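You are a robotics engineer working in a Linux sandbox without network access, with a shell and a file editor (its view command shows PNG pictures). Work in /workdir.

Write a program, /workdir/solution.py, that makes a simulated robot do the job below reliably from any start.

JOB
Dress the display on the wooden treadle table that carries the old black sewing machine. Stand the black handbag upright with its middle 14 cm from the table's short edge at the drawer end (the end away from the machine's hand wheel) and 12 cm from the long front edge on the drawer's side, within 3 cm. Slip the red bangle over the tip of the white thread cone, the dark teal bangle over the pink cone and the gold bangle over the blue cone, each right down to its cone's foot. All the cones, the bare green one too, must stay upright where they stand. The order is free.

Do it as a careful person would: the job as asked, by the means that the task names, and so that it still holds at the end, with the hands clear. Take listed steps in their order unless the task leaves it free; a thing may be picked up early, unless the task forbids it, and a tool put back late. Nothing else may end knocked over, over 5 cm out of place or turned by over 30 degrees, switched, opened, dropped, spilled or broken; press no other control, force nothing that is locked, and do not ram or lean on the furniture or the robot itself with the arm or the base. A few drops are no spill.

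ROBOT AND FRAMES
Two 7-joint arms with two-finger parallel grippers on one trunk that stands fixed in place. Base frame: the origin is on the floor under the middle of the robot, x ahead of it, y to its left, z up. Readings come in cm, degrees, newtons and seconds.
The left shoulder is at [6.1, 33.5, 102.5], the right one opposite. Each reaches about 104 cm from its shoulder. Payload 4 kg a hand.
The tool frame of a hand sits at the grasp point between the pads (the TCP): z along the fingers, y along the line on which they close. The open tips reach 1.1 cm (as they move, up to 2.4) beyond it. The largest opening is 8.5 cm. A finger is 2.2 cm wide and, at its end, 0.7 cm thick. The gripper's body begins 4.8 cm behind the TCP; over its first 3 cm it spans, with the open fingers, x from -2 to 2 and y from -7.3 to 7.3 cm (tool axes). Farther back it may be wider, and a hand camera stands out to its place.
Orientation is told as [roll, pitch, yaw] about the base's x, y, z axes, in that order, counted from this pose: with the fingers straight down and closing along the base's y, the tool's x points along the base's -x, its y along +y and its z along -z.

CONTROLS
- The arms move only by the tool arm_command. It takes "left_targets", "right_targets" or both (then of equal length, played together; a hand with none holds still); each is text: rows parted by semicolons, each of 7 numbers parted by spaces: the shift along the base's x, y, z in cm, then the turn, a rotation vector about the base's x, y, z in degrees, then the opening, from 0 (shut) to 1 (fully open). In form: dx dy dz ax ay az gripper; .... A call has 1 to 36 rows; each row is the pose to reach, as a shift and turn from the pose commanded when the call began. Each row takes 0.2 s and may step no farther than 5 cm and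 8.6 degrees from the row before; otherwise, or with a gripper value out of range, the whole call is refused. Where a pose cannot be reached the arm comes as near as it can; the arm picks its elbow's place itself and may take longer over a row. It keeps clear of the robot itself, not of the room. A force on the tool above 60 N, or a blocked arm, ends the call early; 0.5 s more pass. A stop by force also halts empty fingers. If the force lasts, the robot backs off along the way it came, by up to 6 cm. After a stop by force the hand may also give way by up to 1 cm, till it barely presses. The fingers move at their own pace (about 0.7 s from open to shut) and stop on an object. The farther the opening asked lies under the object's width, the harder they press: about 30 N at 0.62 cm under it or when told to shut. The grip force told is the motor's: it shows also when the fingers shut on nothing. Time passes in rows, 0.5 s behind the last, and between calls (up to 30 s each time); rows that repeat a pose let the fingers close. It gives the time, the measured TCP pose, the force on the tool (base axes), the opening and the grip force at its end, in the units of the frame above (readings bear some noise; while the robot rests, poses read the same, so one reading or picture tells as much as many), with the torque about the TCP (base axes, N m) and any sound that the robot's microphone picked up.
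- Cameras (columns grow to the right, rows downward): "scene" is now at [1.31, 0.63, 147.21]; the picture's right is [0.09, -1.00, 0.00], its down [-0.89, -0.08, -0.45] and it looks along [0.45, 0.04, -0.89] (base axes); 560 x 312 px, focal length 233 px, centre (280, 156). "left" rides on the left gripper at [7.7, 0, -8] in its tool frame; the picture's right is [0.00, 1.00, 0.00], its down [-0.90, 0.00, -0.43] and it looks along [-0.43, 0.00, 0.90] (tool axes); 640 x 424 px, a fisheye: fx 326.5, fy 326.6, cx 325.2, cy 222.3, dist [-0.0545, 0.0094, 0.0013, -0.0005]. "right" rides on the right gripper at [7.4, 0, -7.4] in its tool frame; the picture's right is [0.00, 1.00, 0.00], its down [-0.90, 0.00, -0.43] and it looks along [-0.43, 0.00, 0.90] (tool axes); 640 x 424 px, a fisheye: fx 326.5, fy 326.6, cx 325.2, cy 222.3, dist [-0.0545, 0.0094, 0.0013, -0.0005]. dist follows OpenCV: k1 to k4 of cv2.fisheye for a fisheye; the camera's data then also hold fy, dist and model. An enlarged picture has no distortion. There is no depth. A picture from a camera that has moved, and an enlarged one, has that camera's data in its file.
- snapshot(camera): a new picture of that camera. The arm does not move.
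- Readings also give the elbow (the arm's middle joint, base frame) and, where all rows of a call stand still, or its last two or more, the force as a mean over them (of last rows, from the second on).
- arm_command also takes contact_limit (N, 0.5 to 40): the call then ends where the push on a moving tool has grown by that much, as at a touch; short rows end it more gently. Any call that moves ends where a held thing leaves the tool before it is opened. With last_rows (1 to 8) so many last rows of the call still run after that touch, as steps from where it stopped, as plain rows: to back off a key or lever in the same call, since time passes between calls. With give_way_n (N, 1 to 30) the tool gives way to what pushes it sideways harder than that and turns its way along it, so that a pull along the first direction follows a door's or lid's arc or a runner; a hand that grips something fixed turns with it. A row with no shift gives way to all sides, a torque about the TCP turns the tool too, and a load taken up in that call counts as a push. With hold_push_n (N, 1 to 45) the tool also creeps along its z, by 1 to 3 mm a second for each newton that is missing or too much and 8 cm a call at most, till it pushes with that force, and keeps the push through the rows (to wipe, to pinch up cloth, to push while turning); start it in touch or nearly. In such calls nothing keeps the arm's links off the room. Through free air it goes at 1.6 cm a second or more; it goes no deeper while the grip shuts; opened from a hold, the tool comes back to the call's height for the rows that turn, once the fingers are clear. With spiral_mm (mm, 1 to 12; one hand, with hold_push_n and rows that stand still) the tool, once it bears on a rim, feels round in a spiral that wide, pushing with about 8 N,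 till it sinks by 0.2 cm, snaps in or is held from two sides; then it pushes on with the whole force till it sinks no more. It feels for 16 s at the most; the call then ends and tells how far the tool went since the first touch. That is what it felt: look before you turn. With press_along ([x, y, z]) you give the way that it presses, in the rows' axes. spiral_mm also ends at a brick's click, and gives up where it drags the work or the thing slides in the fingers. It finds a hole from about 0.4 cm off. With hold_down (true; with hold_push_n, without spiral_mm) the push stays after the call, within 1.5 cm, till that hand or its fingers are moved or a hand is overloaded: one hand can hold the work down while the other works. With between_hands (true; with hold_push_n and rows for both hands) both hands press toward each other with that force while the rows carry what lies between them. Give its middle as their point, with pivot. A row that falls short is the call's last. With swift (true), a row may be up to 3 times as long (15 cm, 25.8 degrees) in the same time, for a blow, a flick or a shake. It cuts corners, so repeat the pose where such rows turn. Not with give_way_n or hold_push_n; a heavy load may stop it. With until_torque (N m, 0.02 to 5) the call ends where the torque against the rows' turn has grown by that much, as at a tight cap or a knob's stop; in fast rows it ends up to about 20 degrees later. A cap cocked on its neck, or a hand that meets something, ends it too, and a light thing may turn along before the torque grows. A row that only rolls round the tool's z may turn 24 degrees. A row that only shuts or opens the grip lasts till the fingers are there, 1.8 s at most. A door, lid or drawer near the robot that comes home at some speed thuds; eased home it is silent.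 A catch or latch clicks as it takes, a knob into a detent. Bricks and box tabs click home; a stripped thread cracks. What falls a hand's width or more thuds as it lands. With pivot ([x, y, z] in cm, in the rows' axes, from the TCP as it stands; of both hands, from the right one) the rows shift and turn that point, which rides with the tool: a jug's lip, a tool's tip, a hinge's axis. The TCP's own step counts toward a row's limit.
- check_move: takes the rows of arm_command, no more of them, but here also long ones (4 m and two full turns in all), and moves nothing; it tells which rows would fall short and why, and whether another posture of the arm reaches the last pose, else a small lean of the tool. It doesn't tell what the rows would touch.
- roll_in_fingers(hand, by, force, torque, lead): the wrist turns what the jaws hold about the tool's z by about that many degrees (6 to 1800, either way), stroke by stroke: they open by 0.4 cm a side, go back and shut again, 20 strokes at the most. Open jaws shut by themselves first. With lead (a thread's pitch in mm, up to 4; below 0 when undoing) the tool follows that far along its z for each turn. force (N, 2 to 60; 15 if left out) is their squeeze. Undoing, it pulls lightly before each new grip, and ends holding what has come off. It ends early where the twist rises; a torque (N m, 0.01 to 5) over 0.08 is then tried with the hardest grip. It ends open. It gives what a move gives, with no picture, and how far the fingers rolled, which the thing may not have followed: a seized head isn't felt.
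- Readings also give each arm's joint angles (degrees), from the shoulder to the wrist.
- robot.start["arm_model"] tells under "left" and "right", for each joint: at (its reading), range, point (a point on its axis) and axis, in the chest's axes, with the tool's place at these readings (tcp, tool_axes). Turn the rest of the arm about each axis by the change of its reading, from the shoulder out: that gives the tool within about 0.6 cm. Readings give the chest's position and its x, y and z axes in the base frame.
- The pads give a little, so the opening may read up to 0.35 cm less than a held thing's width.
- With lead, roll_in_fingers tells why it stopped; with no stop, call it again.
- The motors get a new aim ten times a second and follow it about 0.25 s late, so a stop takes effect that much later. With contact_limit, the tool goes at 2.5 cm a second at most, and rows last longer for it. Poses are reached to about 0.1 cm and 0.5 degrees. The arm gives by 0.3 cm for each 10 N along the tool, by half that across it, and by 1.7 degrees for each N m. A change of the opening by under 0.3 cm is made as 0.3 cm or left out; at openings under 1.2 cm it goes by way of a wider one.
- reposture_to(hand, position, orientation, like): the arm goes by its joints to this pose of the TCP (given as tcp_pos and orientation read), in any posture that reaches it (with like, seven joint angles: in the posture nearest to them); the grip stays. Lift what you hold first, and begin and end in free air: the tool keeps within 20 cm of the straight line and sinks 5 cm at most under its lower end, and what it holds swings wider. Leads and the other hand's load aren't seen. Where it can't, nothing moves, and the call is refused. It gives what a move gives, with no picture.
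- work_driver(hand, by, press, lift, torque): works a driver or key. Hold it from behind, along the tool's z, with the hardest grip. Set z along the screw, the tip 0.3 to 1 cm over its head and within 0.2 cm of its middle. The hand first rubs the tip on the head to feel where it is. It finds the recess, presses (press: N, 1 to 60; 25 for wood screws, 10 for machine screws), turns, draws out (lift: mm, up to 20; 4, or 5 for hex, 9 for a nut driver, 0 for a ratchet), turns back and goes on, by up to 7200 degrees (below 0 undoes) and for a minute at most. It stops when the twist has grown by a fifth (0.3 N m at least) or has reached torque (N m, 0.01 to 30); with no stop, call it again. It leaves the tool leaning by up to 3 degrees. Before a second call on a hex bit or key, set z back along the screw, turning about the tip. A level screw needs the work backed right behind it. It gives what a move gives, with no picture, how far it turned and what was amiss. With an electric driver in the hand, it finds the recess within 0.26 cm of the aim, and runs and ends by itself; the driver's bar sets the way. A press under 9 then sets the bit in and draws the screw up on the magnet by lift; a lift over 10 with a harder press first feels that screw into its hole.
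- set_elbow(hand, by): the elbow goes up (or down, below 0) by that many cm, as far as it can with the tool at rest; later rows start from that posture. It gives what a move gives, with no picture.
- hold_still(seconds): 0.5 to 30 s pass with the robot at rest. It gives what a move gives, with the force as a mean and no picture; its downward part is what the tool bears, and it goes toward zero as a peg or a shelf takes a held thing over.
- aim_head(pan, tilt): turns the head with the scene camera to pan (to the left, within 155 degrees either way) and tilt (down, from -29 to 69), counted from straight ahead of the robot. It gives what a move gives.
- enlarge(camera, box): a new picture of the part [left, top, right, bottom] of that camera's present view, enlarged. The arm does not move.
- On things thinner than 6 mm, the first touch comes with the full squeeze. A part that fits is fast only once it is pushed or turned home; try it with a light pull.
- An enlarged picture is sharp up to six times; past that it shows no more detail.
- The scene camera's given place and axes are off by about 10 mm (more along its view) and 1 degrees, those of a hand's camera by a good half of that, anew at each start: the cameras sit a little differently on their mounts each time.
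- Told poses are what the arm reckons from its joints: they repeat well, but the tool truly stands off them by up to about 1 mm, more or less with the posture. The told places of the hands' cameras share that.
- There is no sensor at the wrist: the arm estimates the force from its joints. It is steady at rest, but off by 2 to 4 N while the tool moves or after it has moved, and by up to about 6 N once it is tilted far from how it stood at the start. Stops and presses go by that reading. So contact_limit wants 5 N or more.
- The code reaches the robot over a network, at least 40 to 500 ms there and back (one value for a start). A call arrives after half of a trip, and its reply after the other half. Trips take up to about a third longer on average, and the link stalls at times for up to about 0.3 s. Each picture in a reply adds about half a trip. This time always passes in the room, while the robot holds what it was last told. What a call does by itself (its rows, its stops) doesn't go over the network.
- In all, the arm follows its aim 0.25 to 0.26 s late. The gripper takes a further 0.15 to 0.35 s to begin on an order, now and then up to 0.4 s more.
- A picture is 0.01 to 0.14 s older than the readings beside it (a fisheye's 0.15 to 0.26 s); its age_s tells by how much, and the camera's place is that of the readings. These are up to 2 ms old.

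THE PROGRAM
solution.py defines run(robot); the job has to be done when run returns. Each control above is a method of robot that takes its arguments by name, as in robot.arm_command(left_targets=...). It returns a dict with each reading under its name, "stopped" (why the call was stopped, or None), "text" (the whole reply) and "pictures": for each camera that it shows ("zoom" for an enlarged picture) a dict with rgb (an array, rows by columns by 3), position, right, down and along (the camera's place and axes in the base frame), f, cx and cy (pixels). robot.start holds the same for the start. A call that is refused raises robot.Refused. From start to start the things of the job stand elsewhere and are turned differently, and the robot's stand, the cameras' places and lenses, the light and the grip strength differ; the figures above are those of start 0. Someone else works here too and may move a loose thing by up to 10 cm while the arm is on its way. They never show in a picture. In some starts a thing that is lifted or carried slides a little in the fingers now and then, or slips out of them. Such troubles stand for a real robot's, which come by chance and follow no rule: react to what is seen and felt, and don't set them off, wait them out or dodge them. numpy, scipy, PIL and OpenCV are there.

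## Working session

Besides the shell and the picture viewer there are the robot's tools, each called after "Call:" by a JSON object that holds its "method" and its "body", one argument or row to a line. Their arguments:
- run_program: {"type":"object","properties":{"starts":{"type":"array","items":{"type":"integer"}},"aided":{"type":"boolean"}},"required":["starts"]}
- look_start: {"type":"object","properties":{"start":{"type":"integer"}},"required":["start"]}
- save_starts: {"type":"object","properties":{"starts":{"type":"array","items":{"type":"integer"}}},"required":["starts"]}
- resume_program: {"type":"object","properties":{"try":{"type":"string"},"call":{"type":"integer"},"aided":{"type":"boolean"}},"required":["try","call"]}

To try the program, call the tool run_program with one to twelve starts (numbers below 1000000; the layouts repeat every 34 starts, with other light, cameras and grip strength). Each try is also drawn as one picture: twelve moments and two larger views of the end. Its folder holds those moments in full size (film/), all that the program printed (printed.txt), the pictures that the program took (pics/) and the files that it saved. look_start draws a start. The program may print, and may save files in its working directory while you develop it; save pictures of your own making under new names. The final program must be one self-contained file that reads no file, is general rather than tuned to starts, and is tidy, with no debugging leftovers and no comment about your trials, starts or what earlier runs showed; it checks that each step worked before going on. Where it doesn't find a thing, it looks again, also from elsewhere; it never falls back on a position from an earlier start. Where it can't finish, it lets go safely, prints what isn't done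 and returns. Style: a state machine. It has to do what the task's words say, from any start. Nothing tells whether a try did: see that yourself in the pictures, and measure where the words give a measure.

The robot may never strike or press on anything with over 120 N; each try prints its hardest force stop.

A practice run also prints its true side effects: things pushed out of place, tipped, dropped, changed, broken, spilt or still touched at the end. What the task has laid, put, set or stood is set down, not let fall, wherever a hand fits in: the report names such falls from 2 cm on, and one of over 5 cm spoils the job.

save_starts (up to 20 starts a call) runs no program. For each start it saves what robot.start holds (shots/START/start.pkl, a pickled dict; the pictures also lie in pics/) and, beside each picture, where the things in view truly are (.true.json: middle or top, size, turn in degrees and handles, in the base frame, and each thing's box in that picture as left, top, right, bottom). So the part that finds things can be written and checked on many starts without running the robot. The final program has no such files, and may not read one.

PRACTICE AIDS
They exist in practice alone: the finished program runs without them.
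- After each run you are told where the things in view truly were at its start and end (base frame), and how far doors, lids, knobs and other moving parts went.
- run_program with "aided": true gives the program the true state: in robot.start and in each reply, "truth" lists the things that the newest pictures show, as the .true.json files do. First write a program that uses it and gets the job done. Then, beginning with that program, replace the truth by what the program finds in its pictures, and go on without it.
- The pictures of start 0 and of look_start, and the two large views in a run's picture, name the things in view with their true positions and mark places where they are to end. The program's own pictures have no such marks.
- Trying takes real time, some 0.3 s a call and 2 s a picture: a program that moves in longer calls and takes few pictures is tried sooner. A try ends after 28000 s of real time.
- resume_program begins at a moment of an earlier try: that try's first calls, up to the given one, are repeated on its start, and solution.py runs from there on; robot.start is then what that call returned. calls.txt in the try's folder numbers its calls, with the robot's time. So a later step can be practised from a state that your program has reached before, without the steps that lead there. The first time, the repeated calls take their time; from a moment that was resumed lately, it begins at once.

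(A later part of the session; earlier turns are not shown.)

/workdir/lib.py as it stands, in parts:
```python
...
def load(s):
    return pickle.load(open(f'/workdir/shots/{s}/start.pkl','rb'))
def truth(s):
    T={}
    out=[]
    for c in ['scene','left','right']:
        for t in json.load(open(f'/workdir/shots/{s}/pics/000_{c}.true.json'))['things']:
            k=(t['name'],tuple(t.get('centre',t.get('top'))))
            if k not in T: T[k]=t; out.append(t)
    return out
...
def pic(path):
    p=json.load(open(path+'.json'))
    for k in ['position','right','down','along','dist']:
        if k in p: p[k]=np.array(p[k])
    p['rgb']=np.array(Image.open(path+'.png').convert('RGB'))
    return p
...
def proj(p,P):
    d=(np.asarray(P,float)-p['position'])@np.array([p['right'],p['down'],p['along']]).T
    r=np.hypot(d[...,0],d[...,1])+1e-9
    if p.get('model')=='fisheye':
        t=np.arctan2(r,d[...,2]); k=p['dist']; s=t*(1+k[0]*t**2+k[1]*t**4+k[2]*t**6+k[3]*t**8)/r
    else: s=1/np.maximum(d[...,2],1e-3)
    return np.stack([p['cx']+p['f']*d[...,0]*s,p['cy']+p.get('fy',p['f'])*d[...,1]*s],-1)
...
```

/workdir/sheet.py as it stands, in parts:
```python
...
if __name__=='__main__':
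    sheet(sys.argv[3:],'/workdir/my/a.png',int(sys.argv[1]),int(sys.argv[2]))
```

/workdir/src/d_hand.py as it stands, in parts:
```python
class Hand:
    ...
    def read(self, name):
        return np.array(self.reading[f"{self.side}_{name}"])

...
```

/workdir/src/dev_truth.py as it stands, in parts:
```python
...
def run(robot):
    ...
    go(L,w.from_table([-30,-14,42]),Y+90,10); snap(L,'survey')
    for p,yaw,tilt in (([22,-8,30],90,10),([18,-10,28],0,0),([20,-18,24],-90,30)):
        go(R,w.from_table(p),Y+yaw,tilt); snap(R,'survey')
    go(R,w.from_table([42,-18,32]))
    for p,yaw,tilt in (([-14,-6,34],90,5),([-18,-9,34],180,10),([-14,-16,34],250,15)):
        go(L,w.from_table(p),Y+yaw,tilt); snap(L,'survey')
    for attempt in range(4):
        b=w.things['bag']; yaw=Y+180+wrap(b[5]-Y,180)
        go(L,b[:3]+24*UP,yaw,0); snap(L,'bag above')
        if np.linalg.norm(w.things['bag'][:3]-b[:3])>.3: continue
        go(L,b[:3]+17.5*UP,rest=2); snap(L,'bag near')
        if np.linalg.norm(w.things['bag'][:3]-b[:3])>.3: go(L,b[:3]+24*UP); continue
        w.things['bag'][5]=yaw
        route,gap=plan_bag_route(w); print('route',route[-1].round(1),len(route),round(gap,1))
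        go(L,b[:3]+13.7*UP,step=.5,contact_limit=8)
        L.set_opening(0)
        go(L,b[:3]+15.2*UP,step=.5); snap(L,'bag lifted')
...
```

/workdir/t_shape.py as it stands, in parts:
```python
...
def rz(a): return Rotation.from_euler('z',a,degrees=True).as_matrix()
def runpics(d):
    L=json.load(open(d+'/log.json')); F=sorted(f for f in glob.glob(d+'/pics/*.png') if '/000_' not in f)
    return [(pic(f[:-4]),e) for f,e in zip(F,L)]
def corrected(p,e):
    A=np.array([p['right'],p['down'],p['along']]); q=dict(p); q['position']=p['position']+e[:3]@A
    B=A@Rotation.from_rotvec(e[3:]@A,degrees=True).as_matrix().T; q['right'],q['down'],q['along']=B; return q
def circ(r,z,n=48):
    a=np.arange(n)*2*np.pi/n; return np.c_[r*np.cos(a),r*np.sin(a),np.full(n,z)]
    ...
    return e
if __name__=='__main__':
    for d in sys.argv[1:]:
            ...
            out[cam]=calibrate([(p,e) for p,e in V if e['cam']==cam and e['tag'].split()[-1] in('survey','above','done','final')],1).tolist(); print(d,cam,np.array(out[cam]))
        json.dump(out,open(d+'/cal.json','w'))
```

```bash
cd /workdir; cat > t_col.py <<'E'
from t_shape import *
S={k:[] for k in 'wood red teal gold white pink blue green tip bag floor'.split()}
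def samp(p,P):
    uv=proj(p,P).reshape(-1,2); ok=(uv[:,0]>20)&(uv[:,0]<620)&(uv[:,1]>5)&(uv[:,1]<275); uv=uv[ok].astype('f4')
    if len(uv)==0: return np.zeros((0,3))
    return cv2.remap(p['rgb'].astype('f4'),uv[None,:,0],uv[None,:,1],cv2.INTER_LINEAR)[0]
crops=[]
for d in ['runs/008_start%d'%s for s in (7,9,23,33)]:
    cal=json.load(open(d+'/cal.json')); row=[]
    for p,e in runpics(d):
        if e['cam']=='scene' or e['tag'].split()[-1] not in('survey','above'): continue
        q=corrected(p,np.array(cal[e['cam']])); t=np.array(e['table']); C=q['position']
        X,Y=np.meshgrid(np.arange(-36,36,1.),np.arange(-20,20,1.)); c=samp(q,np.c_[X.ravel(),Y.ravel(),0*X.ravel()]@rz(t[3]).T+t[:3])
        w=c[(c[:,0]>1.12*c[:,1])&(c[:,1]>1.15*c[:,2])&(c[:,0]>60)]; m=np.median(w,0)
        if e['tag']=='red above' or e['tag']=='bag above': print(d,e['cam'],m)
        add=lambda k,c:S[k].append(np.log((c+4)/(m+4)))
        add('wood',w[::5])
        for n in('white','pink','blue','green'):
            o=np.array(e['things'][n][:3]); a=np.arctan2(*(C-o)[1::-1])+np.linspace(-1,1,7)
            if np.linalg.norm(C-o)>45: continue
            for z in(5,7,9): r=2.95-(z-.5)*.12; add(n,samp(q,o+np.c_[r*np.cos(a),r*np.sin(a),0*a+z]))
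            add('tip',samp(q,o+circ(.5,11.5,6)))
        for n in('red','teal','gold'):
            o=np.array(e['things'][n][:3])
            if e['cam']=='right' and o[2]<77: add(n,samp(q,o+circ(3.25,1.5,48)))
        if e['cam']=='left':
            b=np.array(e['things']['bag']); X,Y=np.meshgrid(np.arange(-11,11,1.),np.arange(-3,3.1,1.)); add('bag',samp(q,np.c_[X.ravel(),Y.ravel(),0*X.ravel()+15]@rz(b[5]).T+b[:3]))
        add('floor',samp(q,np.c_[np.full(20,60.),np.linspace(-40,60,20)*0-np.linspace(10,40,20),np.zeros(20)+0]@rz(t[3]).T+[t[0],t[1],0]))
im=np.full((700,1500,3),255,'u1')
col=dict(wood=(200,150,100),red=(255,0,0),teal=(0,160,160),gold=(230,200,0),white=(170,170,170),pink=(255,100,200),blue=(0,0,255),green=(60,140,0),tip=(140,0,200),bag=(0,0,0),floor=(100,200,255))
for k,v in S.items():
    v=np.vstack(v); a=v[:,0]-v[:,1]; b=v[:,2]-v[:,1]; l=v[:,1]
    print(k,len(v),'r-g',np.percentile(a,[5,25,50,75,95]),'b-g',np.percentile(b,[5,25,50,75,95]),'g',np.percentile(l,[5,25,50,75,95]))
    for x,y,z in list(zip(a,b,l))[::max(1,len(a)//700)]:
        cv2.circle(im,(int(350+x*220),int(400-y*220)),1,col[k],-1); cv2.circle(im,(int(1100+y*220),int(200-z*180)),1,col[k],-1)
for t in np.arange(-1.5,2,.5):
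    cv2.putText(im,str(t),(int(350+t*220),690),0,.4,(0,0,0)); cv2.putText(im,str(t),(2,int(400-t*220)),0,.4,(0,0,0)); cv2.putText(im,str(t),(int(1100+t*220),690),0,.4,(0,0,0)); cv2.putText(im,str(-t-1),(760,int(200+(t+1)*180)),0,.4,(0,0,0))
Image.fromarray(im).save('my/a.png')
E
python3 t_col.py
```

```text
runs/008_start7 left [187.26 135.31  83.39]
runs/008_start7 right [168.5  121.61  74.02]
runs/008_start9 left [171.48 124.84  76.39]
runs/008_start9 right [203.66 149.72  91.88]
runs/008_start23 left [229.7  165.19 103.34]
runs/008_start23 right [219.   159.2   96.42]
runs/008_start33 left [154.29 113.73  74.5 ]
runs/008_start33 right [153.87 115.1   76.34]
wood 10218 r-g [-0.13 -0.04 -0.    0.02  0.05] b-g [-0.08 -0.03  0.01  0.09  0.23] g [-0.7  -0.15  0.    0.09  0.22]
red 549 r-g [0.1  0.45 0.72 1.03 1.35] b-g [-0.43 -0.15  0.01  0.15  0.31] g [-1.9  -1.6  -1.23 -0.88 -0.33]
teal 646 r-g [-1.1  -0.62 -0.36 -0.19 -0.08] b-g [-0.01  0.1   0.19  0.3   0.39] g [-1.23 -1.01 -0.82 -0.51  0.16]
gold 760 r-g [-0.27 -0.05  0.03  0.09  0.16] b-g [-0.65 -0.39 -0.26 -0.13  0.33] g [-0.84 -0.69 -0.39 -0.04  0.49]
white 436 r-g [-0.22 -0.21 -0.19 -0.17 -0.14] b-g [0.24 0.28 0.31 0.33 0.35] g [-0.11  0.04  0.14  0.22  0.32]
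pink 546 r-g [0.09 0.11 0.13 0.14 0.16] b-g [0.29 0.32 0.35 0.37 0.39] g [-0.4  -0.24 -0.13 -0.07 -0.  ]
blue 448 r-g [-0.62 -0.57 -0.54 -0.49 -0.38] b-g [0.67 0.74 0.78 0.8  0.83] g [-1.25 -0.94 -0.86 -0.8  -0.76]
green 42 r-g [-0.24 -0.19 -0.16 -0.15 -0.09] b-g [-0.25 -0.18 -0.14 -0.11 -0.06] g [-1.12 -1.02 -0.97 -0.9  -0.7 ]
tip 397 r-g [-0.32 -0.3  -0.3  -0.27 -0.2 ] b-g [0.21 0.3  0.37 0.44 0.47] g [0.22 0.45 0.52 0.59 0.67]
bag 2781 r-g [-0.28 -0.25 -0.24 -0.21 -0.1 ] b-g [0.17 0.34 0.37 0.39 0.42] g [-1.79 -1.35 -1.05 -0.82 -0.3 ]
floor 536 r-g [-0.29 -0.17 -0.02  0.01  0.11] b-g [-0.09  0.01  0.07  0.22  0.36] g [-1.12 -0.36 -0.1   0.06  0.38]
```

View /workdir/my/a.png

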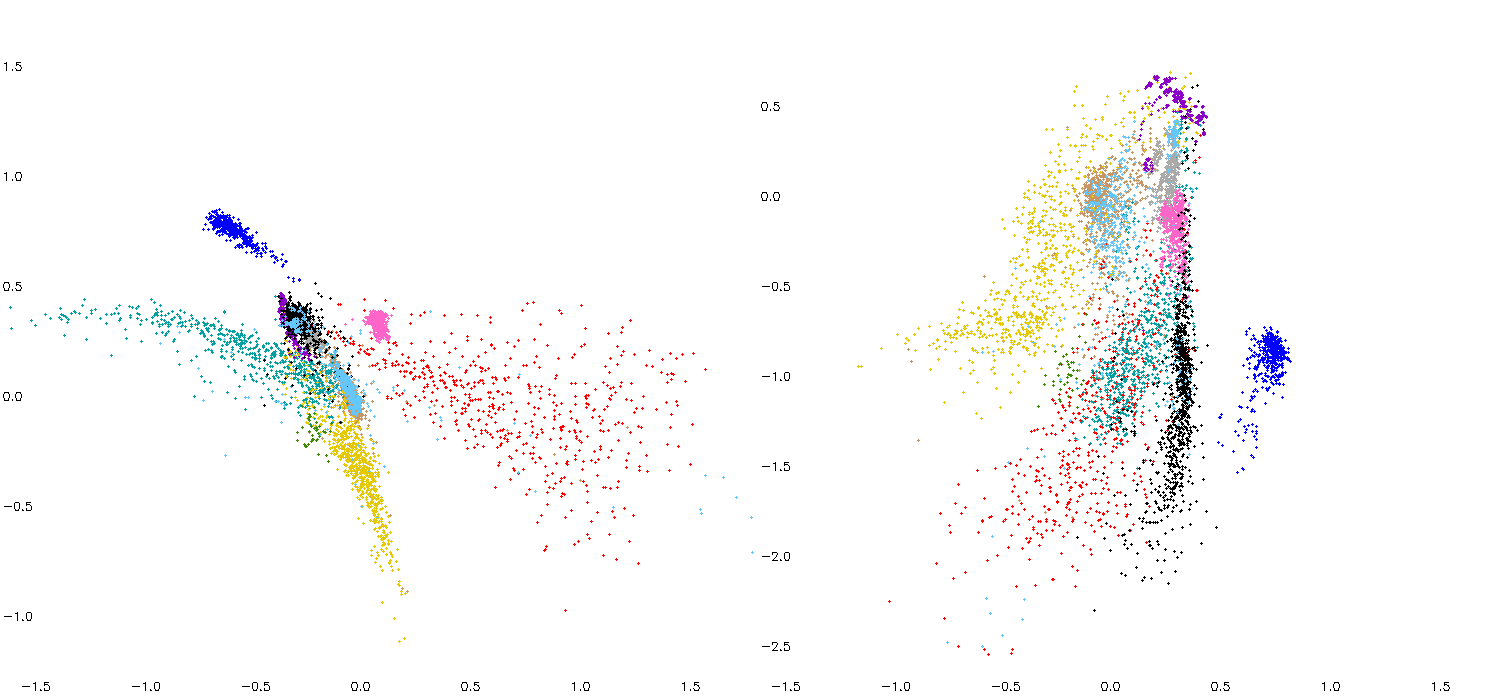

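```bash
cd /workdir/src; cat > a_head.py <<'E'
"""Dresses the display on the treadle table: the handbag to its place, three bangles onto their cones.

The left hand carries the bag just above the table. The right hand takes each bangle across its
outside, leaning so far that the cone passes in front of the palm, and lowers it till it sits.
Everything is placed by fitting known shapes to the pictures; the same fit calibrates the cameras.

Lengths are in cm and angles in degrees. A thing's pose is (x, y, z of its foot, lean about x,
lean about y, turn); a hand's is (x, y, z of its TCP, turn, lean). The table's frame has its origin
in the middle of the top, x toward the hand wheel's end and y toward the back.
"""
import itertools

import cv2
import numpy as np
from scipy import ndimage, sparse
from scipy.sparse.csgraph import dijkstra
from scipy.spatial import ConvexHull
from scipy.spatial.transform import Rotation

UP = np.array([0.0, 0.0, 1.0])

# Shapes of the things.
TABLE_HEIGHT = 76.0
TABLE_HALF = np.array([38.0, 22.0])
WOOD_HALF = np.array([37.3, 21.2])
BAG_HALF, BAG_HEIGHT, BAG_ROUNDING = np.array([11.75, 3.5]), 15.5, 1.0
RING_RADIUS, RING_HEIGHT = 3.5, 1.8
RING_SECTION = np.array([(3.1, 0.0), (3.35, 0.0), (3.47, 0.5), (3.5, 0.9), (3.47, 1.3), (3.35, 1.8), (3.1, 1.8)])
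RING_SEAT = 2.15  # height at which a bangle's bore meets the foot of a cone
CONE_RADIUS, CONE_HEIGHT = 3.2, 11.5
MACHINE = np.array([[(-16.5, 22.8), (2.5, 20.5), (-5.0, 1.6)],  # bed, body and hand wheel, in the table's frame
                    [(-16.5, 20.0), (6.0, 16.0), (-5.0, 20.0)],
                    [(20.0, 29.0), (4.3, 18.7), (-5.0, 20.5)]])

# The job.
BAG_GOAL = np.array([14.0, 12.0]) - TABLE_HALF
PAIRS = {"red": "white", "teal": "pink", "gold": "blue"}
RINGS = tuple(PAIRS)
CONES = (*PAIRS.values(), "green")
THINGS = ("bag", *CONES, *RINGS)

# The robot.
FULL_OPENING = 8.5
PAD_CORNER = np.array([-1.1, 0.0, 1.6])  # lowest point of a leaning hand that holds a bangle (tool frame)
RIGHT_SHOULDER = np.array([6.1, -33.5, 102.5])
WRIST_BACK = 31.0


# ---------------------------------------------------------------------------- geometry

def turn_z(degrees):
    c, s = np.cos(np.radians(degrees)), np.sin(np.radians(degrees))
    return np.array([[c, -s, 0.0], [s, c, 0.0], [0.0, 0.0, 1.0]])


def turn_by(vector):
    return Rotation.from_rotvec(vector, degrees=True).as_matrix()


def thing_axes(pose):
    return turn_by([pose[3], pose[4], 0.0]) @ turn_z(pose[5])


def tool_axes(yaw, tilt):
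    """Tool axes for a turn about the vertical and a lean of the fingers toward the camera's side."""
    return turn_z(yaw) @ turn_by([0.0, tilt, 0.0]) @ np.diag([-1.0, 1.0, -1.0])


def wrap(degrees, period=360.0):
    return (degrees + period / 2) % period - period / 2


def unit(vectors):
    return vectors / np.linalg.norm(vectors, axis=-1, keepdims=True)


def ramp(values, low, high):
    return np.clip((values - low) / (high - low), 0.0, 1.0)


def circle(radius, height, count=40):
    angles = np.arange(count) * 2 * np.pi / count
    return np.stack([radius * np.cos(angles), radius * np.sin(angles), np.full(count, height)], -1)


def box_distance(points, box):
    """Signed distance from points to a box given as (from, to) for each axis."""
    excess = np.maximum(box[:, 0] - points, points - box[:, 1])
    return np.linalg.norm(np.maximum(excess, 0), axis=-1) + np.minimum(excess.max(-1), 0)


def centred(half):
    return np.stack([-half, half], -1)


def box_surface(box, step):
    grid = np.stack(np.meshgrid(*[np.linspace(a, b, int(np.ceil((b - a) / step)) + 1) for a, b in box],
                                indexing="ij"), -1)
    shell = np.ones(grid.shape[:3], bool)
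    shell[1:-1, 1:-1, 1:-1] = False
    return grid[shell]


def shape_distance(name, points):
    """Signed distance from points, given in a thing's own frame, to that thing."""
    radial, height = np.hypot(points[..., 0], points[..., 1]), points[..., 2]
    if name in CONES:
        radius = np.interp(height, [0.5, 10.0, CONE_HEIGHT], [CONE_RADIUS, 1.85, 1.0])
        sideways, above = radial - radius, height - CONE_HEIGHT
    elif name in RINGS:
        sideways, above = np.abs(radial - RING_RADIUS + 0.22) - 0.22, np.abs(height - RING_HEIGHT / 2) - RING_HEIGHT / 2
    else:
        sideways, above = box_distance(points[..., :2], centred(BAG_HALF)), height - BAG_HEIGHT
    return np.where((sideways > 0) & (above > 0), np.hypot(sideways, above), np.maximum(sideways, above))


def finger_boxes(opening):
    """The pads, fingers, knuckles and palm as boxes in the tool frame."""
    inner = opening / 2
    finger = np.array([[(-1.1, 1.1), (inner, inner + 0.7), (-2.3, 1.5)],
                       [(-1.1, 1.1), (inner + 0.7, inner + 1.4), (-2.5, 0.9)],
                       [(-1.4, 1.4), (inner - 0.8, 7.3), (-4.8, -2.5)]])
    other = finger.copy()
    other[:, 1] = -finger[:, 1, ::-1]
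    return [*finger, *other, np.array([(-1.6, 1.6), (-7.3, 7.3), (-9.5, -4.8)])]


def hand_surface(opening):
    """Points all over the hand, with its wrist and the housings on it, in the tool frame."""
    housings = np.array([[(-3.7, 3.7), (-3.7, 3.7), (-WRIST_BACK, -9.5)],
                         [(-5.3, -2.7), (-2.5, 2.5), (-12.3, -7.6)],
                         [(6.3, 9.8), (-1.7, 1.7), (-11.5, -7.7)],
                         [(3.7, 8.1), (-4.8, 4.8), (-17.7, -13.0)]])
    return np.vstack([box_surface(box, 0.5) for box in finger_boxes(opening)]
                     + [box_surface(box, 1.3) for box in housings])


class World:
    """What is known of the table, of the things on it and of the cameras' mounting errors."""

    def __init__(self):
        self.table = None
        self.things = {}
        self.errors = {camera: np.zeros(6) for camera in ("left", "right", "scene")}

    def numbers(self, key):
        return self.table if key == "table" else self.errors[key] if key in self.errors else self.things[key]

    def to_table(self, points):
        return (np.asarray(points) - self.table[:3]) @ turn_z(self.table[5])

    def from_table(self, points):
        return np.asarray(points, float) @ turn_z(self.table[5]).T + self.table[:3]

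    def distance(self, points, skip=()):
        """Distance from each point to the nearest of the machine and the known things."""
        local = self.to_table(points)
        gaps = [box_distance(local, box) for box in MACHINE]
        gaps += [shape_distance(name, (points - pose[:3]) @ thing_axes(pose))
                 for name, pose in self.things.items() if name not in skip]
        return np.min(gaps, axis=0)

    def cone_under(self, ring):
        """The cone that stands inside a bangle, if any."""
        for cone in CONES:
            if cone in self.things and np.hypot(*(self.things[ring] - self.things[cone])[:2]) < 2.5:
                return cone
        return None
E
cat > b_see.py <<'E'


# ---------------------------------------------------------------------------- seeing

class View:
    """A picture with its camera and, for a hand's camera, the fingers that are in it."""

    def __init__(self, camera, picture, hand=None):
        self.camera, self.picture = camera, picture
        self.told_axes = np.array([picture[key] for key in ("right", "down", "along")])
        self.rgb = cv2.GaussianBlur(picture["rgb"].astype(np.float32), (0, 0), 0.6) + 4.0
        warmth = np.log(self.rgb[..., 0] / self.rgb[..., 2])
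        self.woody = (ramp(warmth, 0.4, 0.55) * ramp(warmth, 1.3, 1.1) * ramp(self.rgb[..., 0], 50, 80))
        self.fingers = []
        if hand is not None:
            self.fingers = [hand.position + box_surface(box, 1.0) @ hand.axes.T for box in finger_boxes(hand.opening)]

    def place(self, world):
        error = world.errors[self.camera]
        return (self.picture["position"] + error[:3] @ self.told_axes,
                self.told_axes @ turn_by(error[3:] @ self.told_axes).T)

    def project(self, world, points):
        eye, axes = self.place(world)
        x, y, z = np.moveaxis((points - eye) @ axes.T, -1, 0)
        if self.picture.get("model") == "fisheye":
            radial = np.hypot(x, y) + 1e-9
            angle = np.arctan2(radial, z)
            scale = angle * np.polyval([*self.picture["dist"][::-1], 1.0], angle ** 2) / radial
        else:
            scale = 1.0 / np.maximum(z, 1e-2)
        return np.stack([self.picture["cx"] + self.picture["f"] * x * scale,
                         self.picture["cy"] + self.picture.get("fy", self.picture["f"]) * y * scale],
                        -1).astype(np.float32)

    def sample(self, world, image, points):
        """Values of an image at a two-dimensional array of points."""
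        return cv2.remap(image, self.project(world, points), None, cv2.INTER_LINEAR)

    def usable(self, world):
        """One where the picture shows the room, zero on the fingers and at the rim."""
        mask = np.zeros(self.rgb.shape[:2], np.float32)
        mask[3:-3, 3:-3] = 1.0
        if self.picture.get("model") == "fisheye":
            rows, columns = np.indices(mask.shape)
            mask *= np.hypot(columns - self.picture["cx"], rows - self.picture["cy"]) < 0.97 * self.picture["f"]
        for points in self.fingers:
            cv2.fillConvexPoly(mask, cv2.convexHull(self.project(world, points).astype(np.int32)), 0.0)
        return cv2.erode(mask, np.ones((5, 5)))

    def balance(self, world):
        """Scales the colours so that the table's wood reads one in each channel."""
        points = world.from_table(grid_points(WOOD_HALF, 0.5, 0.0))
        colours = self.sample(world, self.rgb, points)[self.sample(world, self.woody, points) > 0.9]
        self.rgb /= np.median(colours if len(colours) > 50 else self.rgb.reshape(-1, 3), axis=0)


def grid_points(half, step, height):
    xs, ys = (np.arange(-round(h / step), round(h / step) + 1) * step for h in half)
    x, y = np.meshgrid(xs, ys)
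    return np.stack([x, y, np.full(x.shape, height)], -1)


def chroma(colours):
    """Brightness, redness, blueness, greyness and tint (pink above zero, green below), all zero for the wood."""
    logs = np.log(np.maximum(colours, 1e-2))
    light = logs[..., 1]
    red, blue = logs[..., 0] - light, logs[..., 2] - light
    return light, red, blue, 1.76 * blue - 1.29 * red, 0.81 * red + 0.59 * blue


def likeness(surface, colours):
    """How much colours look like a surface, from zero to one."""
    light, red, blue, grey, tint = chroma(colours)
    rules = {
        "table": lambda: (ramp(grey, 0.8, 0.35), ramp(np.abs(tint), 0.2, 0.1), ramp(light, -1.0, -0.5)),
        "bag": lambda: (ramp(light, -0.25, -0.8), ramp(grey, 0.0, 0.45), ramp(grey, 1.9, 1.5)),
        "tip": lambda: (ramp(light, -0.4, 0.6), ramp(grey, 0.1, 0.6), ramp(tint, 0.2, 0.05)),
        "white": lambda: (ramp(grey, 0.2, 0.7), ramp(light, -0.8, -0.4), ramp(tint, 0.22, 0.12)),
        "pink": lambda: (ramp(tint, 0.08, 0.22), ramp(blue, 0.05, 0.22), ramp(red, 0.45, 0.3)),
        "blue": lambda: (ramp(grey, 1.1, 1.7), ramp(blue, 0.45, 0.62)),
        "green": lambda: (ramp(tint, -0.05, -0.15), ramp(red, -0.02, -0.1), ramp(light, -0.1, -0.4),
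                          ramp(grey, 0.7, 0.4)),
        "red": lambda: (ramp(red, 0.17, 0.55),),
        "teal": lambda: (np.maximum(ramp(tint, -0.04, -0.22), 0.7 * ramp(light, -0.4, -1.1)), ramp(red, 0.2, 0.0)),
        "gold": lambda: (np.maximum(ramp(tint, -0.03, -0.15), ramp(blue, -0.08, -0.3)), ramp(red, 0.45, 0.25),
                         ramp(red, -0.5, -0.3)),
    }
    return np.min(rules[surface](), axis=0).astype(np.float32)


def silhouette(points, eye, spacing):
    """Evenly spaced points on a convex body's outline, with outward normals across the line of sight."""
    rays = points - eye
    along = unit(rays.mean(0))
    across = unit(np.cross(along, [0.6, 0.8, 0.0]))
    flat = rays @ np.stack([across, np.cross(along, across)], 1) / np.maximum(rays @ along, 1e-2)[:, None]
    corners = points[ConvexHull(flat).vertices]
    sides = np.roll(corners, -1, 0) - corners
    normals = np.cross(sides, unit(corners - eye))
    lengths = np.linalg.norm(normals, axis=1)
    ends = np.cumsum(lengths)
    stations = np.arange(spacing / 2, ends[-1], spacing)
    side = np.searchsorted(ends, stations)
    return corners[side] + sides[side] * (1 - (ends[side] - stations) / lengths[side])[:, None], unit(normals[side])


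def ring_outline(eye):
    """The outer and the inner outline of a bangle."""
    outward = circle(1.0, 0.0, 44)
    sight = RING_SECTION - np.stack([outward @ eye, np.full(len(outward), eye[2])], -1)[:, None]
    bearing = np.arctan2(sight[..., 0], -sight[..., 1])
    points, normals = [], []
    for sign in (1.0, -1.0):
        radius, height = RING_SECTION[np.argmax(sign * bearing, axis=1)].T
        points.append(outward * radius[:, None] + UP * height[:, None])
        normals.append(sign * unit(np.cross(points[-1] - eye, np.cross(UP, outward))))
    return np.vstack(points), np.vstack(normals)


def outlines(name, eye):
    """A thing's outlines from an eye, in the thing's frame: (surface, points, normals) for each."""
    if name in RINGS:
        return [(name, *ring_outline(eye))]
    if name in CONES:
        foot = circle(3.1, 0.1) if name == "white" else circle(3.0, 0.55)
        return [(name, *silhouette(np.vstack([foot, circle(1.85, 10.0)]), eye, 0.45)),
                ("tip", *silhouette(circle(1.0, CONE_HEIGHT), eye, 0.35))]
    signs = np.array(list(itertools.product((-1.0, 1.0), repeat=2)))
    if name == "table":
        return [(name, *silhouette(np.pad(signs * WOOD_HALF, ((0, 0), (0, 1))), eye, 1.2))]
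    ball = np.vstack([circle(np.cos(a), np.sin(a), 12) for a in np.radians([-60, -30, 0, 30, 60])] + [UP, -UP])
    corners = [[*(sign * (BAG_HALF - BAG_ROUNDING)), height]
               for sign in signs for height in (BAG_ROUNDING, BAG_HEIGHT - BAG_ROUNDING)]
    return [(name, *silhouette((np.array(corners)[:, None] + BAG_ROUNDING * ball).reshape(-1, 3), eye, 0.8))]


def edges(world, view, name, reach):
    """Looks for a thing's edges within reach of its expected outline.

    Returns, for the outline's points that are in sight, the points, their normals, how far out the
    edge lies (NaN where there is none) and the size of a pixel there; then the share in sight.
    """
    pose = world.numbers(name)
    axes, eye = thing_axes(pose), view.place(world)[0]
    usable, found, total = view.usable(world), [], 0
    for surface, points, normals in outlines(name, (eye - pose[:3]) @ axes):
        points, normals = points @ axes.T + pose[:3], normals @ axes.T
        total += len(points)
        ranges = np.linalg.norm(eye - points, axis=1)
        paths = points[:, None] + unit(eye - points)[:, None] * np.minimum(np.arange(0.7, 28, 0.7), ranges[:, None])[..., None]
        clear = (view.sample(world, usable, points[None])[0] > 0.9) & (world.distance(paths, [name]).min(1) > 0.25)
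        if not clear.any():
            continue
        points, normals, pixel = points[clear], normals[clear], ranges[clear] / view.picture["f"]
        step = np.median(pixel) / 2
        offsets = np.arange(-int(reach / step) - 8, int(reach / step) + 9) * step
        lines = points[:, None] + normals[:, None] * offsets[:, None]
        colours = view.sample(world, view.rgb, lines)
        fall = -ndimage.gaussian_filter1d(likeness(surface, colours), 3.0, axis=1, order=1) * 7.5
        slope = np.linalg.norm(ndimage.gaussian_filter1d(colours, 1.2, axis=1, order=1), axis=2)
        score = np.sqrt(slope) * np.maximum(fall, 0) * np.exp(-0.3 * (offsets / max(reach, 4 * step)) ** 2)
        score *= view.sample(world, usable, lines)
        best = score[:, 4:-4].argmax(1) + 4
        rows = np.arange(len(best))
        before, peak, after = (score[rows, best + k] for k in (-1, 0, 1))
        shift = offsets[best] + step * 0.5 * (after - before) / np.maximum(2 * peak - before - after, 1e-9)
        real = (fall[rows, best] > 0.15) & (peak > before) & (peak > after)
        found.append((points, normals, np.where(real, shift, np.nan), pixel))
    if not found:
        return np.zeros((0, 3)), np.zeros((0, 3)), np.zeros(0), np.zeros(0), 0.0
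    points, normals, shifts, pixel = (np.concatenate(column) for column in zip(*found))
    return points, normals, shifts, pixel, len(points) / total


def fit(world, views, freedom, reaches):
    """Moves things and cameras till the outlines lie on the edges in the pictures.

    freedom gives, for each thing or camera that may move, the spread of each of its six numbers.
    """
    slots = {key: slice(6 * k, 6 * k + 6) for k, key in enumerate(freedom)}
    stiffness = 1.0 / np.maximum(np.concatenate(list(freedom.values())), 1e-4) ** 2
    moved = np.zeros(len(stiffness))
    shapes = [key for key in freedom if key not in world.errors]
    for reach in reaches:
        blocks, misses, spreads = [], [], []
        for view, name in itertools.product(views, shapes):
            *columns, _ = edges(world, view, name, reach)
            points, normals, shifts, pixel = (column[np.isfinite(columns[2])] for column in columns)
            block = np.zeros((len(points), len(moved)))
            block[:, slots[name]] = np.hstack([normals, np.radians(np.cross(points - world.numbers(name)[:3], normals))])
            if "table" in slots:
                block[:, slots["table"].start + 2] = normals[:, 2]
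            if view.camera in slots:
                levers = np.radians(np.cross(points - view.place(world)[0], normals))
                block[:, slots[view.camera]] = -np.hstack([normals @ view.told_axes.T, levers @ view.told_axes.T])
            blocks.append(block)
            misses.append(shifts)
            spreads.append(np.hypot(pixel, 0.08))
        matrix, miss, spread = np.vstack(blocks), np.concatenate(misses), np.concatenate(spreads)
        change = np.zeros(len(moved))
        for width in np.geomspace(reach, reach / 4, 8):
            weights = 1.0 / (spread * (1 + ((miss - matrix @ change) / np.maximum(width, spread)) ** 2)) ** 2
            change = np.linalg.solve((matrix.T * weights) @ matrix + np.diag(stiffness),
                                     (matrix.T * weights) @ miss - stiffness * moved)
        moved += change
        for key, slot in slots.items():
            world.numbers(key)[:] += change[slot]
            if "table" in slots and key in world.things:
                world.things[key][2] += change[slots["table"].start + 2]


def agreement(world, views, name):
    """The share of a thing's outline in sight that lies on an edge, and how many outlines' worth is in sight."""
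    hits, count, sight = 0, 0, 0.0
    for view in views:
        _, _, shifts, pixel, share = edges(world, view, name, 0.4)
        hits += np.sum(np.abs(shifts) < (0.25 if name in ("bag", "table") else 0.1) + 1.2 * pixel)
        count, sight = count + len(shifts), sight + share
    return hits / max(count, 1), sight


def overhead(world, views, images, points):
    """The mean of the views' images at a grid of points; NaN where no view shows a point."""
    total, weight = np.zeros(points.shape[:2], np.float32), np.zeros(points.shape[:2], np.float32)
    for view, image in zip(views, images):
        trust = view.sample(world, view.usable(world), points) / np.sum((points - view.place(world)[0]) ** 2, -1)
        total += trust * view.sample(world, image, points)
        weight += trust
    return np.where(weight > 0, total / np.maximum(weight, 1e-9), np.nan)


def mean_over(image, mask):
    """For each place, the mean of an image under a mask, leaving out what is not seen."""
    kernel = (mask / mask.sum()).astype(np.float32)
    seen = cv2.filter2D(np.isfinite(image).astype(np.float32), -1, kernel, borderType=cv2.BORDER_CONSTANT)
    return cv2.filter2D(np.nan_to_num(image), -1, kernel, borderType=cv2.BORDER_CONSTANT) / np.maximum(seen, 0.5)


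def find_table(world, views):
    """A rough pose of the table from the wood around the machine's bed, or None."""
    points = grid_points((70.0, 100.0), 1.0, TABLE_HEIGHT) + [70.0, 0.0, 0.0]
    wood = overhead(world, views, [view.woody for view in views], points)
    offsets, best = grid_points((50.0, 50.0), 1.0, 0.0), (0.35, None)
    for yaw in np.arange(-180.0, 180.0, 3.0):
        local = (offsets @ turn_z(yaw))[..., :2]
        rim, bed = box_distance(local, centred(WOOD_HALF)), box_distance(local, MACHINE[0, :2]) < 0
        score = (mean_over(wood, (rim < 0) & ~bed) - mean_over(wood, (rim > 0) & (rim < 6)) - 0.3 * mean_over(wood, bed))
        if score.max() > best[0]:
            best = (score.max(), np.array([*points.reshape(-1, 3)[score.argmax()], 0.0, 0.0, yaw]))
    return best[1]


def guesses(world, views, name, count=3):
    """The likeliest poses for a thing that stands on the table, from where its colour fills its shape."""
    step = 0.25 if name in RINGS else 0.5
    heights = (1.2,) if name in RINGS else (1.0, 4.0, 7.0, 9.5) if name in CONES else (1.0, 8.0, 14.5)
    images = [likeness(name, view.rgb) for view in views]
    layers = [overhead(world, views, images, world.from_table(grid_points(TABLE_HALF + 6, step, h))) for h in heights]
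    floor = grid_points(TABLE_HALF + 6, step, 0.0)
    allowed = box_distance(floor[..., :2], centred(TABLE_HALF)) < 0
    if name not in RINGS:
        allowed &= box_distance(floor[..., :2], MACHINE[0, :2]) > 2.0
    turns = np.arange(-90.0, 90.0, 6.0) if name == "bag" else [0.0]
    scores = []
    for turn in turns:
        cuts = [grid_points((15.0, 15.0) if name == "bag" else (5.0, 5.0), step, h) @ turn_z(turn) for h in heights]
        gaps = [shape_distance(name, cut) for cut in cuts]
        filled = np.array([mean_over(layer, gap < 0) for layer, gap in zip(layers, gaps)])
        around = mean_over(layers[-1], (gaps[-1] > 0.5) & (gaps[-1] < (1.2 if name in RINGS else 2.5)))
        scores.append((filled.mean(0) + filled.min(0) - (2.0 if name in RINGS else 1.0) * around) * allowed)
    score, turn = np.max(scores, axis=0), np.asarray(turns)[np.argmax(scores, axis=0)]
    poses = []
    while len(poses) < count and score.max() > 0.15:
        at = np.unravel_index(score.argmax(), score.shape)
        poses.append(np.array([*world.from_table(floor[at]), 0.0, 0.0, world.table[5] + turn[at]]))
        score = score * (np.linalg.norm(floor - floor[at], axis=-1) > 2.5)
    return poses
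E
cd ..; cat > t_see.py <<'E'
import sys,glob,time,json
import numpy as np
from lib import pic, Image
exec(open('/workdir/src/a_head.py').read()+open('/workdir/src/b_see.py').read())
np.set_printoptions(precision=2,suppress=True,linewidth=170)
class FH:
    def __init__(s,e): s.position=np.array(e['tcp']); s.axes=np.array(e['axes']); s.opening=e['width']
def runviews(d):
    L=json.load(open(d+'/log.json')); F=sorted(f for f in glob.glob(d+'/pics/*.png') if '/000_' not in f)
    out=[]
    for c in('scene','left','right'):
        p=pic(d+'/pics/000_'+c); h=None
        if c!='scene':
            off={'left':[7.7,0,-8],'right':[7.4,0,-7.4]}[c]; A=tool_axes(0,0); h=FH(dict(tcp=p['position']-A@off,axes=A,width=8.5))
        out.append((View(c,p,h),dict(L[0],tag='start',cam=c)))
    return out+[(View(e['cam'],pic(f[:-4]),FH(e) if 'tcp' in e else None),e) for f,e in zip(F,L)]
def draw(w,v,names,reach=.4,S=2):
    im=cv2.resize(v.picture['rgb'],None,fx=S,fy=S,interpolation=cv2.INTER_CUBIC)
    for n in names:
        P,N,s,px,sh=edges(w,v,n,reach)
        if not len(P): continue
        a=(v.project(w,P)+.5)*S; b=(v.project(w,P+N*np.nan_to_num(s)[:,None])+.5)*S
        for p,q,k,x in zip(a,b,s,px):
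            cv2.circle(im,tuple(p.astype(int)),1,(255,0,255) if np.isnan(k) else (0,255,0) if abs(k)<.1+1.2*x else (255,255,0),-1)
            if np.isfinite(k): cv2.line(im,tuple(p.astype(int)),tuple(q.astype(int)),(0,255,255),1)
    return im
CAM=[.8,.8,.8,.8,.8,.8]
def survey(d):
    V=runviews(d); w=World(); t0=time.time(); e0=V[3][1]
    w.table=find_table(w,[v for v,e in V[:3]]); T=np.array([*e0['table'][:3],0,0,e0['table'][3]])
    print(d,'rough',w.table-T,round(time.time()-t0,1))
    for v,e in V: v.balance(w)
    S=[v for v,e in V if e['tag'] in('start','survey') and e['cam']!='scene']
    fit(w,S,dict(table=[3,3,.3,0,0,3],left=CAM,right=CAM),(4,2.5,1.5,.8))
    print('  table',w.table-T,w.errors['left'],w.errors['right'],round(time.time()-t0,1))
    for n in THINGS:
        G=guesses(w,S,n); res=[]
        for g in G:
            w.things[n]=g.copy(); fit(w,S,{n:[2,2,0,0,0,10 if n=='bag' else 0]},(1,.5)); res.append((*agreement(w,S,n),w.things[n].copy()))
        print('   ',n,[(round(a,2),round(s,1),round(float(np.linalg.norm((p-e0['things'][n])[:2])),2)) for a,s,p in res].__repr__().replace('np.float64',''))
        w.things[n]=max(res,key=lambda r:r[0])[2]
    for k in ('left','right'): pass
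    fit(w,S,dict(table=[3,3,.3,0,0,3],left=CAM,right=CAM,**{n:[2,2,0,0,0,10 if n=='bag' else 0] for n in THINGS}),(.8,.5,.3,.3))
    print('  joint',w.table-T,w.errors['left'],w.errors['right'],round(time.time()-t0,1))
    print('   ',' '.join(f'{n}{(w.things[n]-e0["things"][n])[:2]}{agreement(w,S,n)[0]:.2f}' for n in THINGS), wrap(w.things['bag'][5]-e0['things']['bag'][5],180).round(1))
    return w,V,S
if __name__=='__main__':
    for d in sys.argv[1:]: w,V,S=survey(d)
    Image.fromarray(np.vstack([np.hstack([draw(w,v,['table',*THINGS]) for v in S[k:k+2]]) for k in (3,5)])).resize((1700,1126),Image.LANCZOS).save('my/a.png')
E
python3 t_see.py runs/008_start{1,23}
```

```text
runs/008_start1 rough [-0.5 -0.5  0.   0.   0.  -2. ] 1.5
  table [-0.03 -0.04 -0.08  0.   -0.    0.07] [ 0.02  0.27 -1.1  -0.12  0.58 -0.67] [ 0.68  0.21  1.22  0.04  0.4  -0.22] 1.8
    bag [((0.61), 7.5, 0.3), ((0.41), 7.4, 1.9), ((0.44), 7.5, 2.66)]
    white [((0.77), 6.6, 0.21), ((0.27), 6.4, 0.69), ((0.74), 6.5, 0.17)]
    pink [((0.92), 6.8, 0.19), ((0.19), 6.6, 2.73), ((0.92), 6.8, 0.2)]
    blue [((0.8), 6.2, 0.27), ((0.12), 6.6, 2.61), ((0.8), 6.2, 0.28)]
    green [((0.82), 5.3, 0.08), ((0.12), 5.5, 2.78), ((0.12), 5.3, 3.13)]
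    red [((0.96), 6.6, 0.13), ((0.1), 7.3, 6.22), ((0.11), 8.0, 6.32)]
    teal [((0.96), 8.0, 0.16), ((0.56), 7.8, 9.52), ((0.4), 1.5, 41.1)]
    gold [((0.92), 7.8, 0.19), ((0.72), 3.2, 9.32), ((0.02), 0.9, 64.0)]
  joint [ 0.01 -0.09 -0.01  0.   -0.    0.12] [-0.   -0.09 -1.03 -0.45  0.57 -0.61] [ 0.71  0.03  1.34 -0.23  0.39 -0.23] 11.3
    bag[-0.18 -0.47]0.64 white[0.16 0.03]0.83 pink[0.16 0.05]0.94 blue[0.21 0.07]0.84 green[ 0.08 -0.12]0.82 red[0.18 0.04]0.98 teal[0.19 0.04]0.98 gold[0.2 0.1]0.94 0.3
runs/008_start23 rough [ 0.5 -0.5  0.   0.   0.   1. ] 1.5
  table [-0.14 -0.05 -0.16  0.    0.   -0.18] [ 0.65  0.15 -0.42  0.37 -0.65  0.51] [-0.55 -0.2   0.47 -0.13 -0.38 -0.47] 2.0
    bag [((0.78), 7.5, 0.25), ((0.56), 7.4, 2.54), ((0.59), 7.6, 2.64)]
    white [((0.75), 7.4, 0.05), ((0.08), 3.6, 58.01), ((0.03), 5.1, 29.83)]
    pink [((0.73), 7.4, 0.11), ((0.25), 7.1, 2.21), ((0.08), 7.9, 3.56)]
    blue [((0.71), 7.3, 0.05), ((0.36), 7.3, 2.13), ((0.72), 7.3, 0.09)]
    green [((0.77), 5.5, 0.17), ((0.15), 5.7, 3.13), ((0.1), 5.5, 2.68)]
    red [((0.96), 6.3, 0.09), ((0.11), 7.2, 6.34), ((0.26), 7.9, 18.86)]
    teal [((0.97), 8.0, 0.08), ((0.5), 7.9, 9.43), ((0.39), 1.7, 41.03)]
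    gold [((0.89), 7.9, 0.08), ((0.76), 3.1, 9.36), ((0.12), 1.6, 64.78)]
  joint [-0.11 -0.09  0.    0.    0.   -0.18] [ 0.71 -0.2  -0.44 -0.   -0.71  0.59] [-0.61 -0.38  0.43 -0.39 -0.3  -0.49] 11.3
    bag[-0.24 -0.35]0.72 white[-0.02 -0.01]0.78 pink[-0.06 -0.01]0.77 blue[-0.05 -0.01]0.76 green[0.1  0.08]0.77 red[-0.03  0.09]0.98 teal[-0.08  0.06]0.99 gold[-0.1   0.11]0.90 -0.1
```

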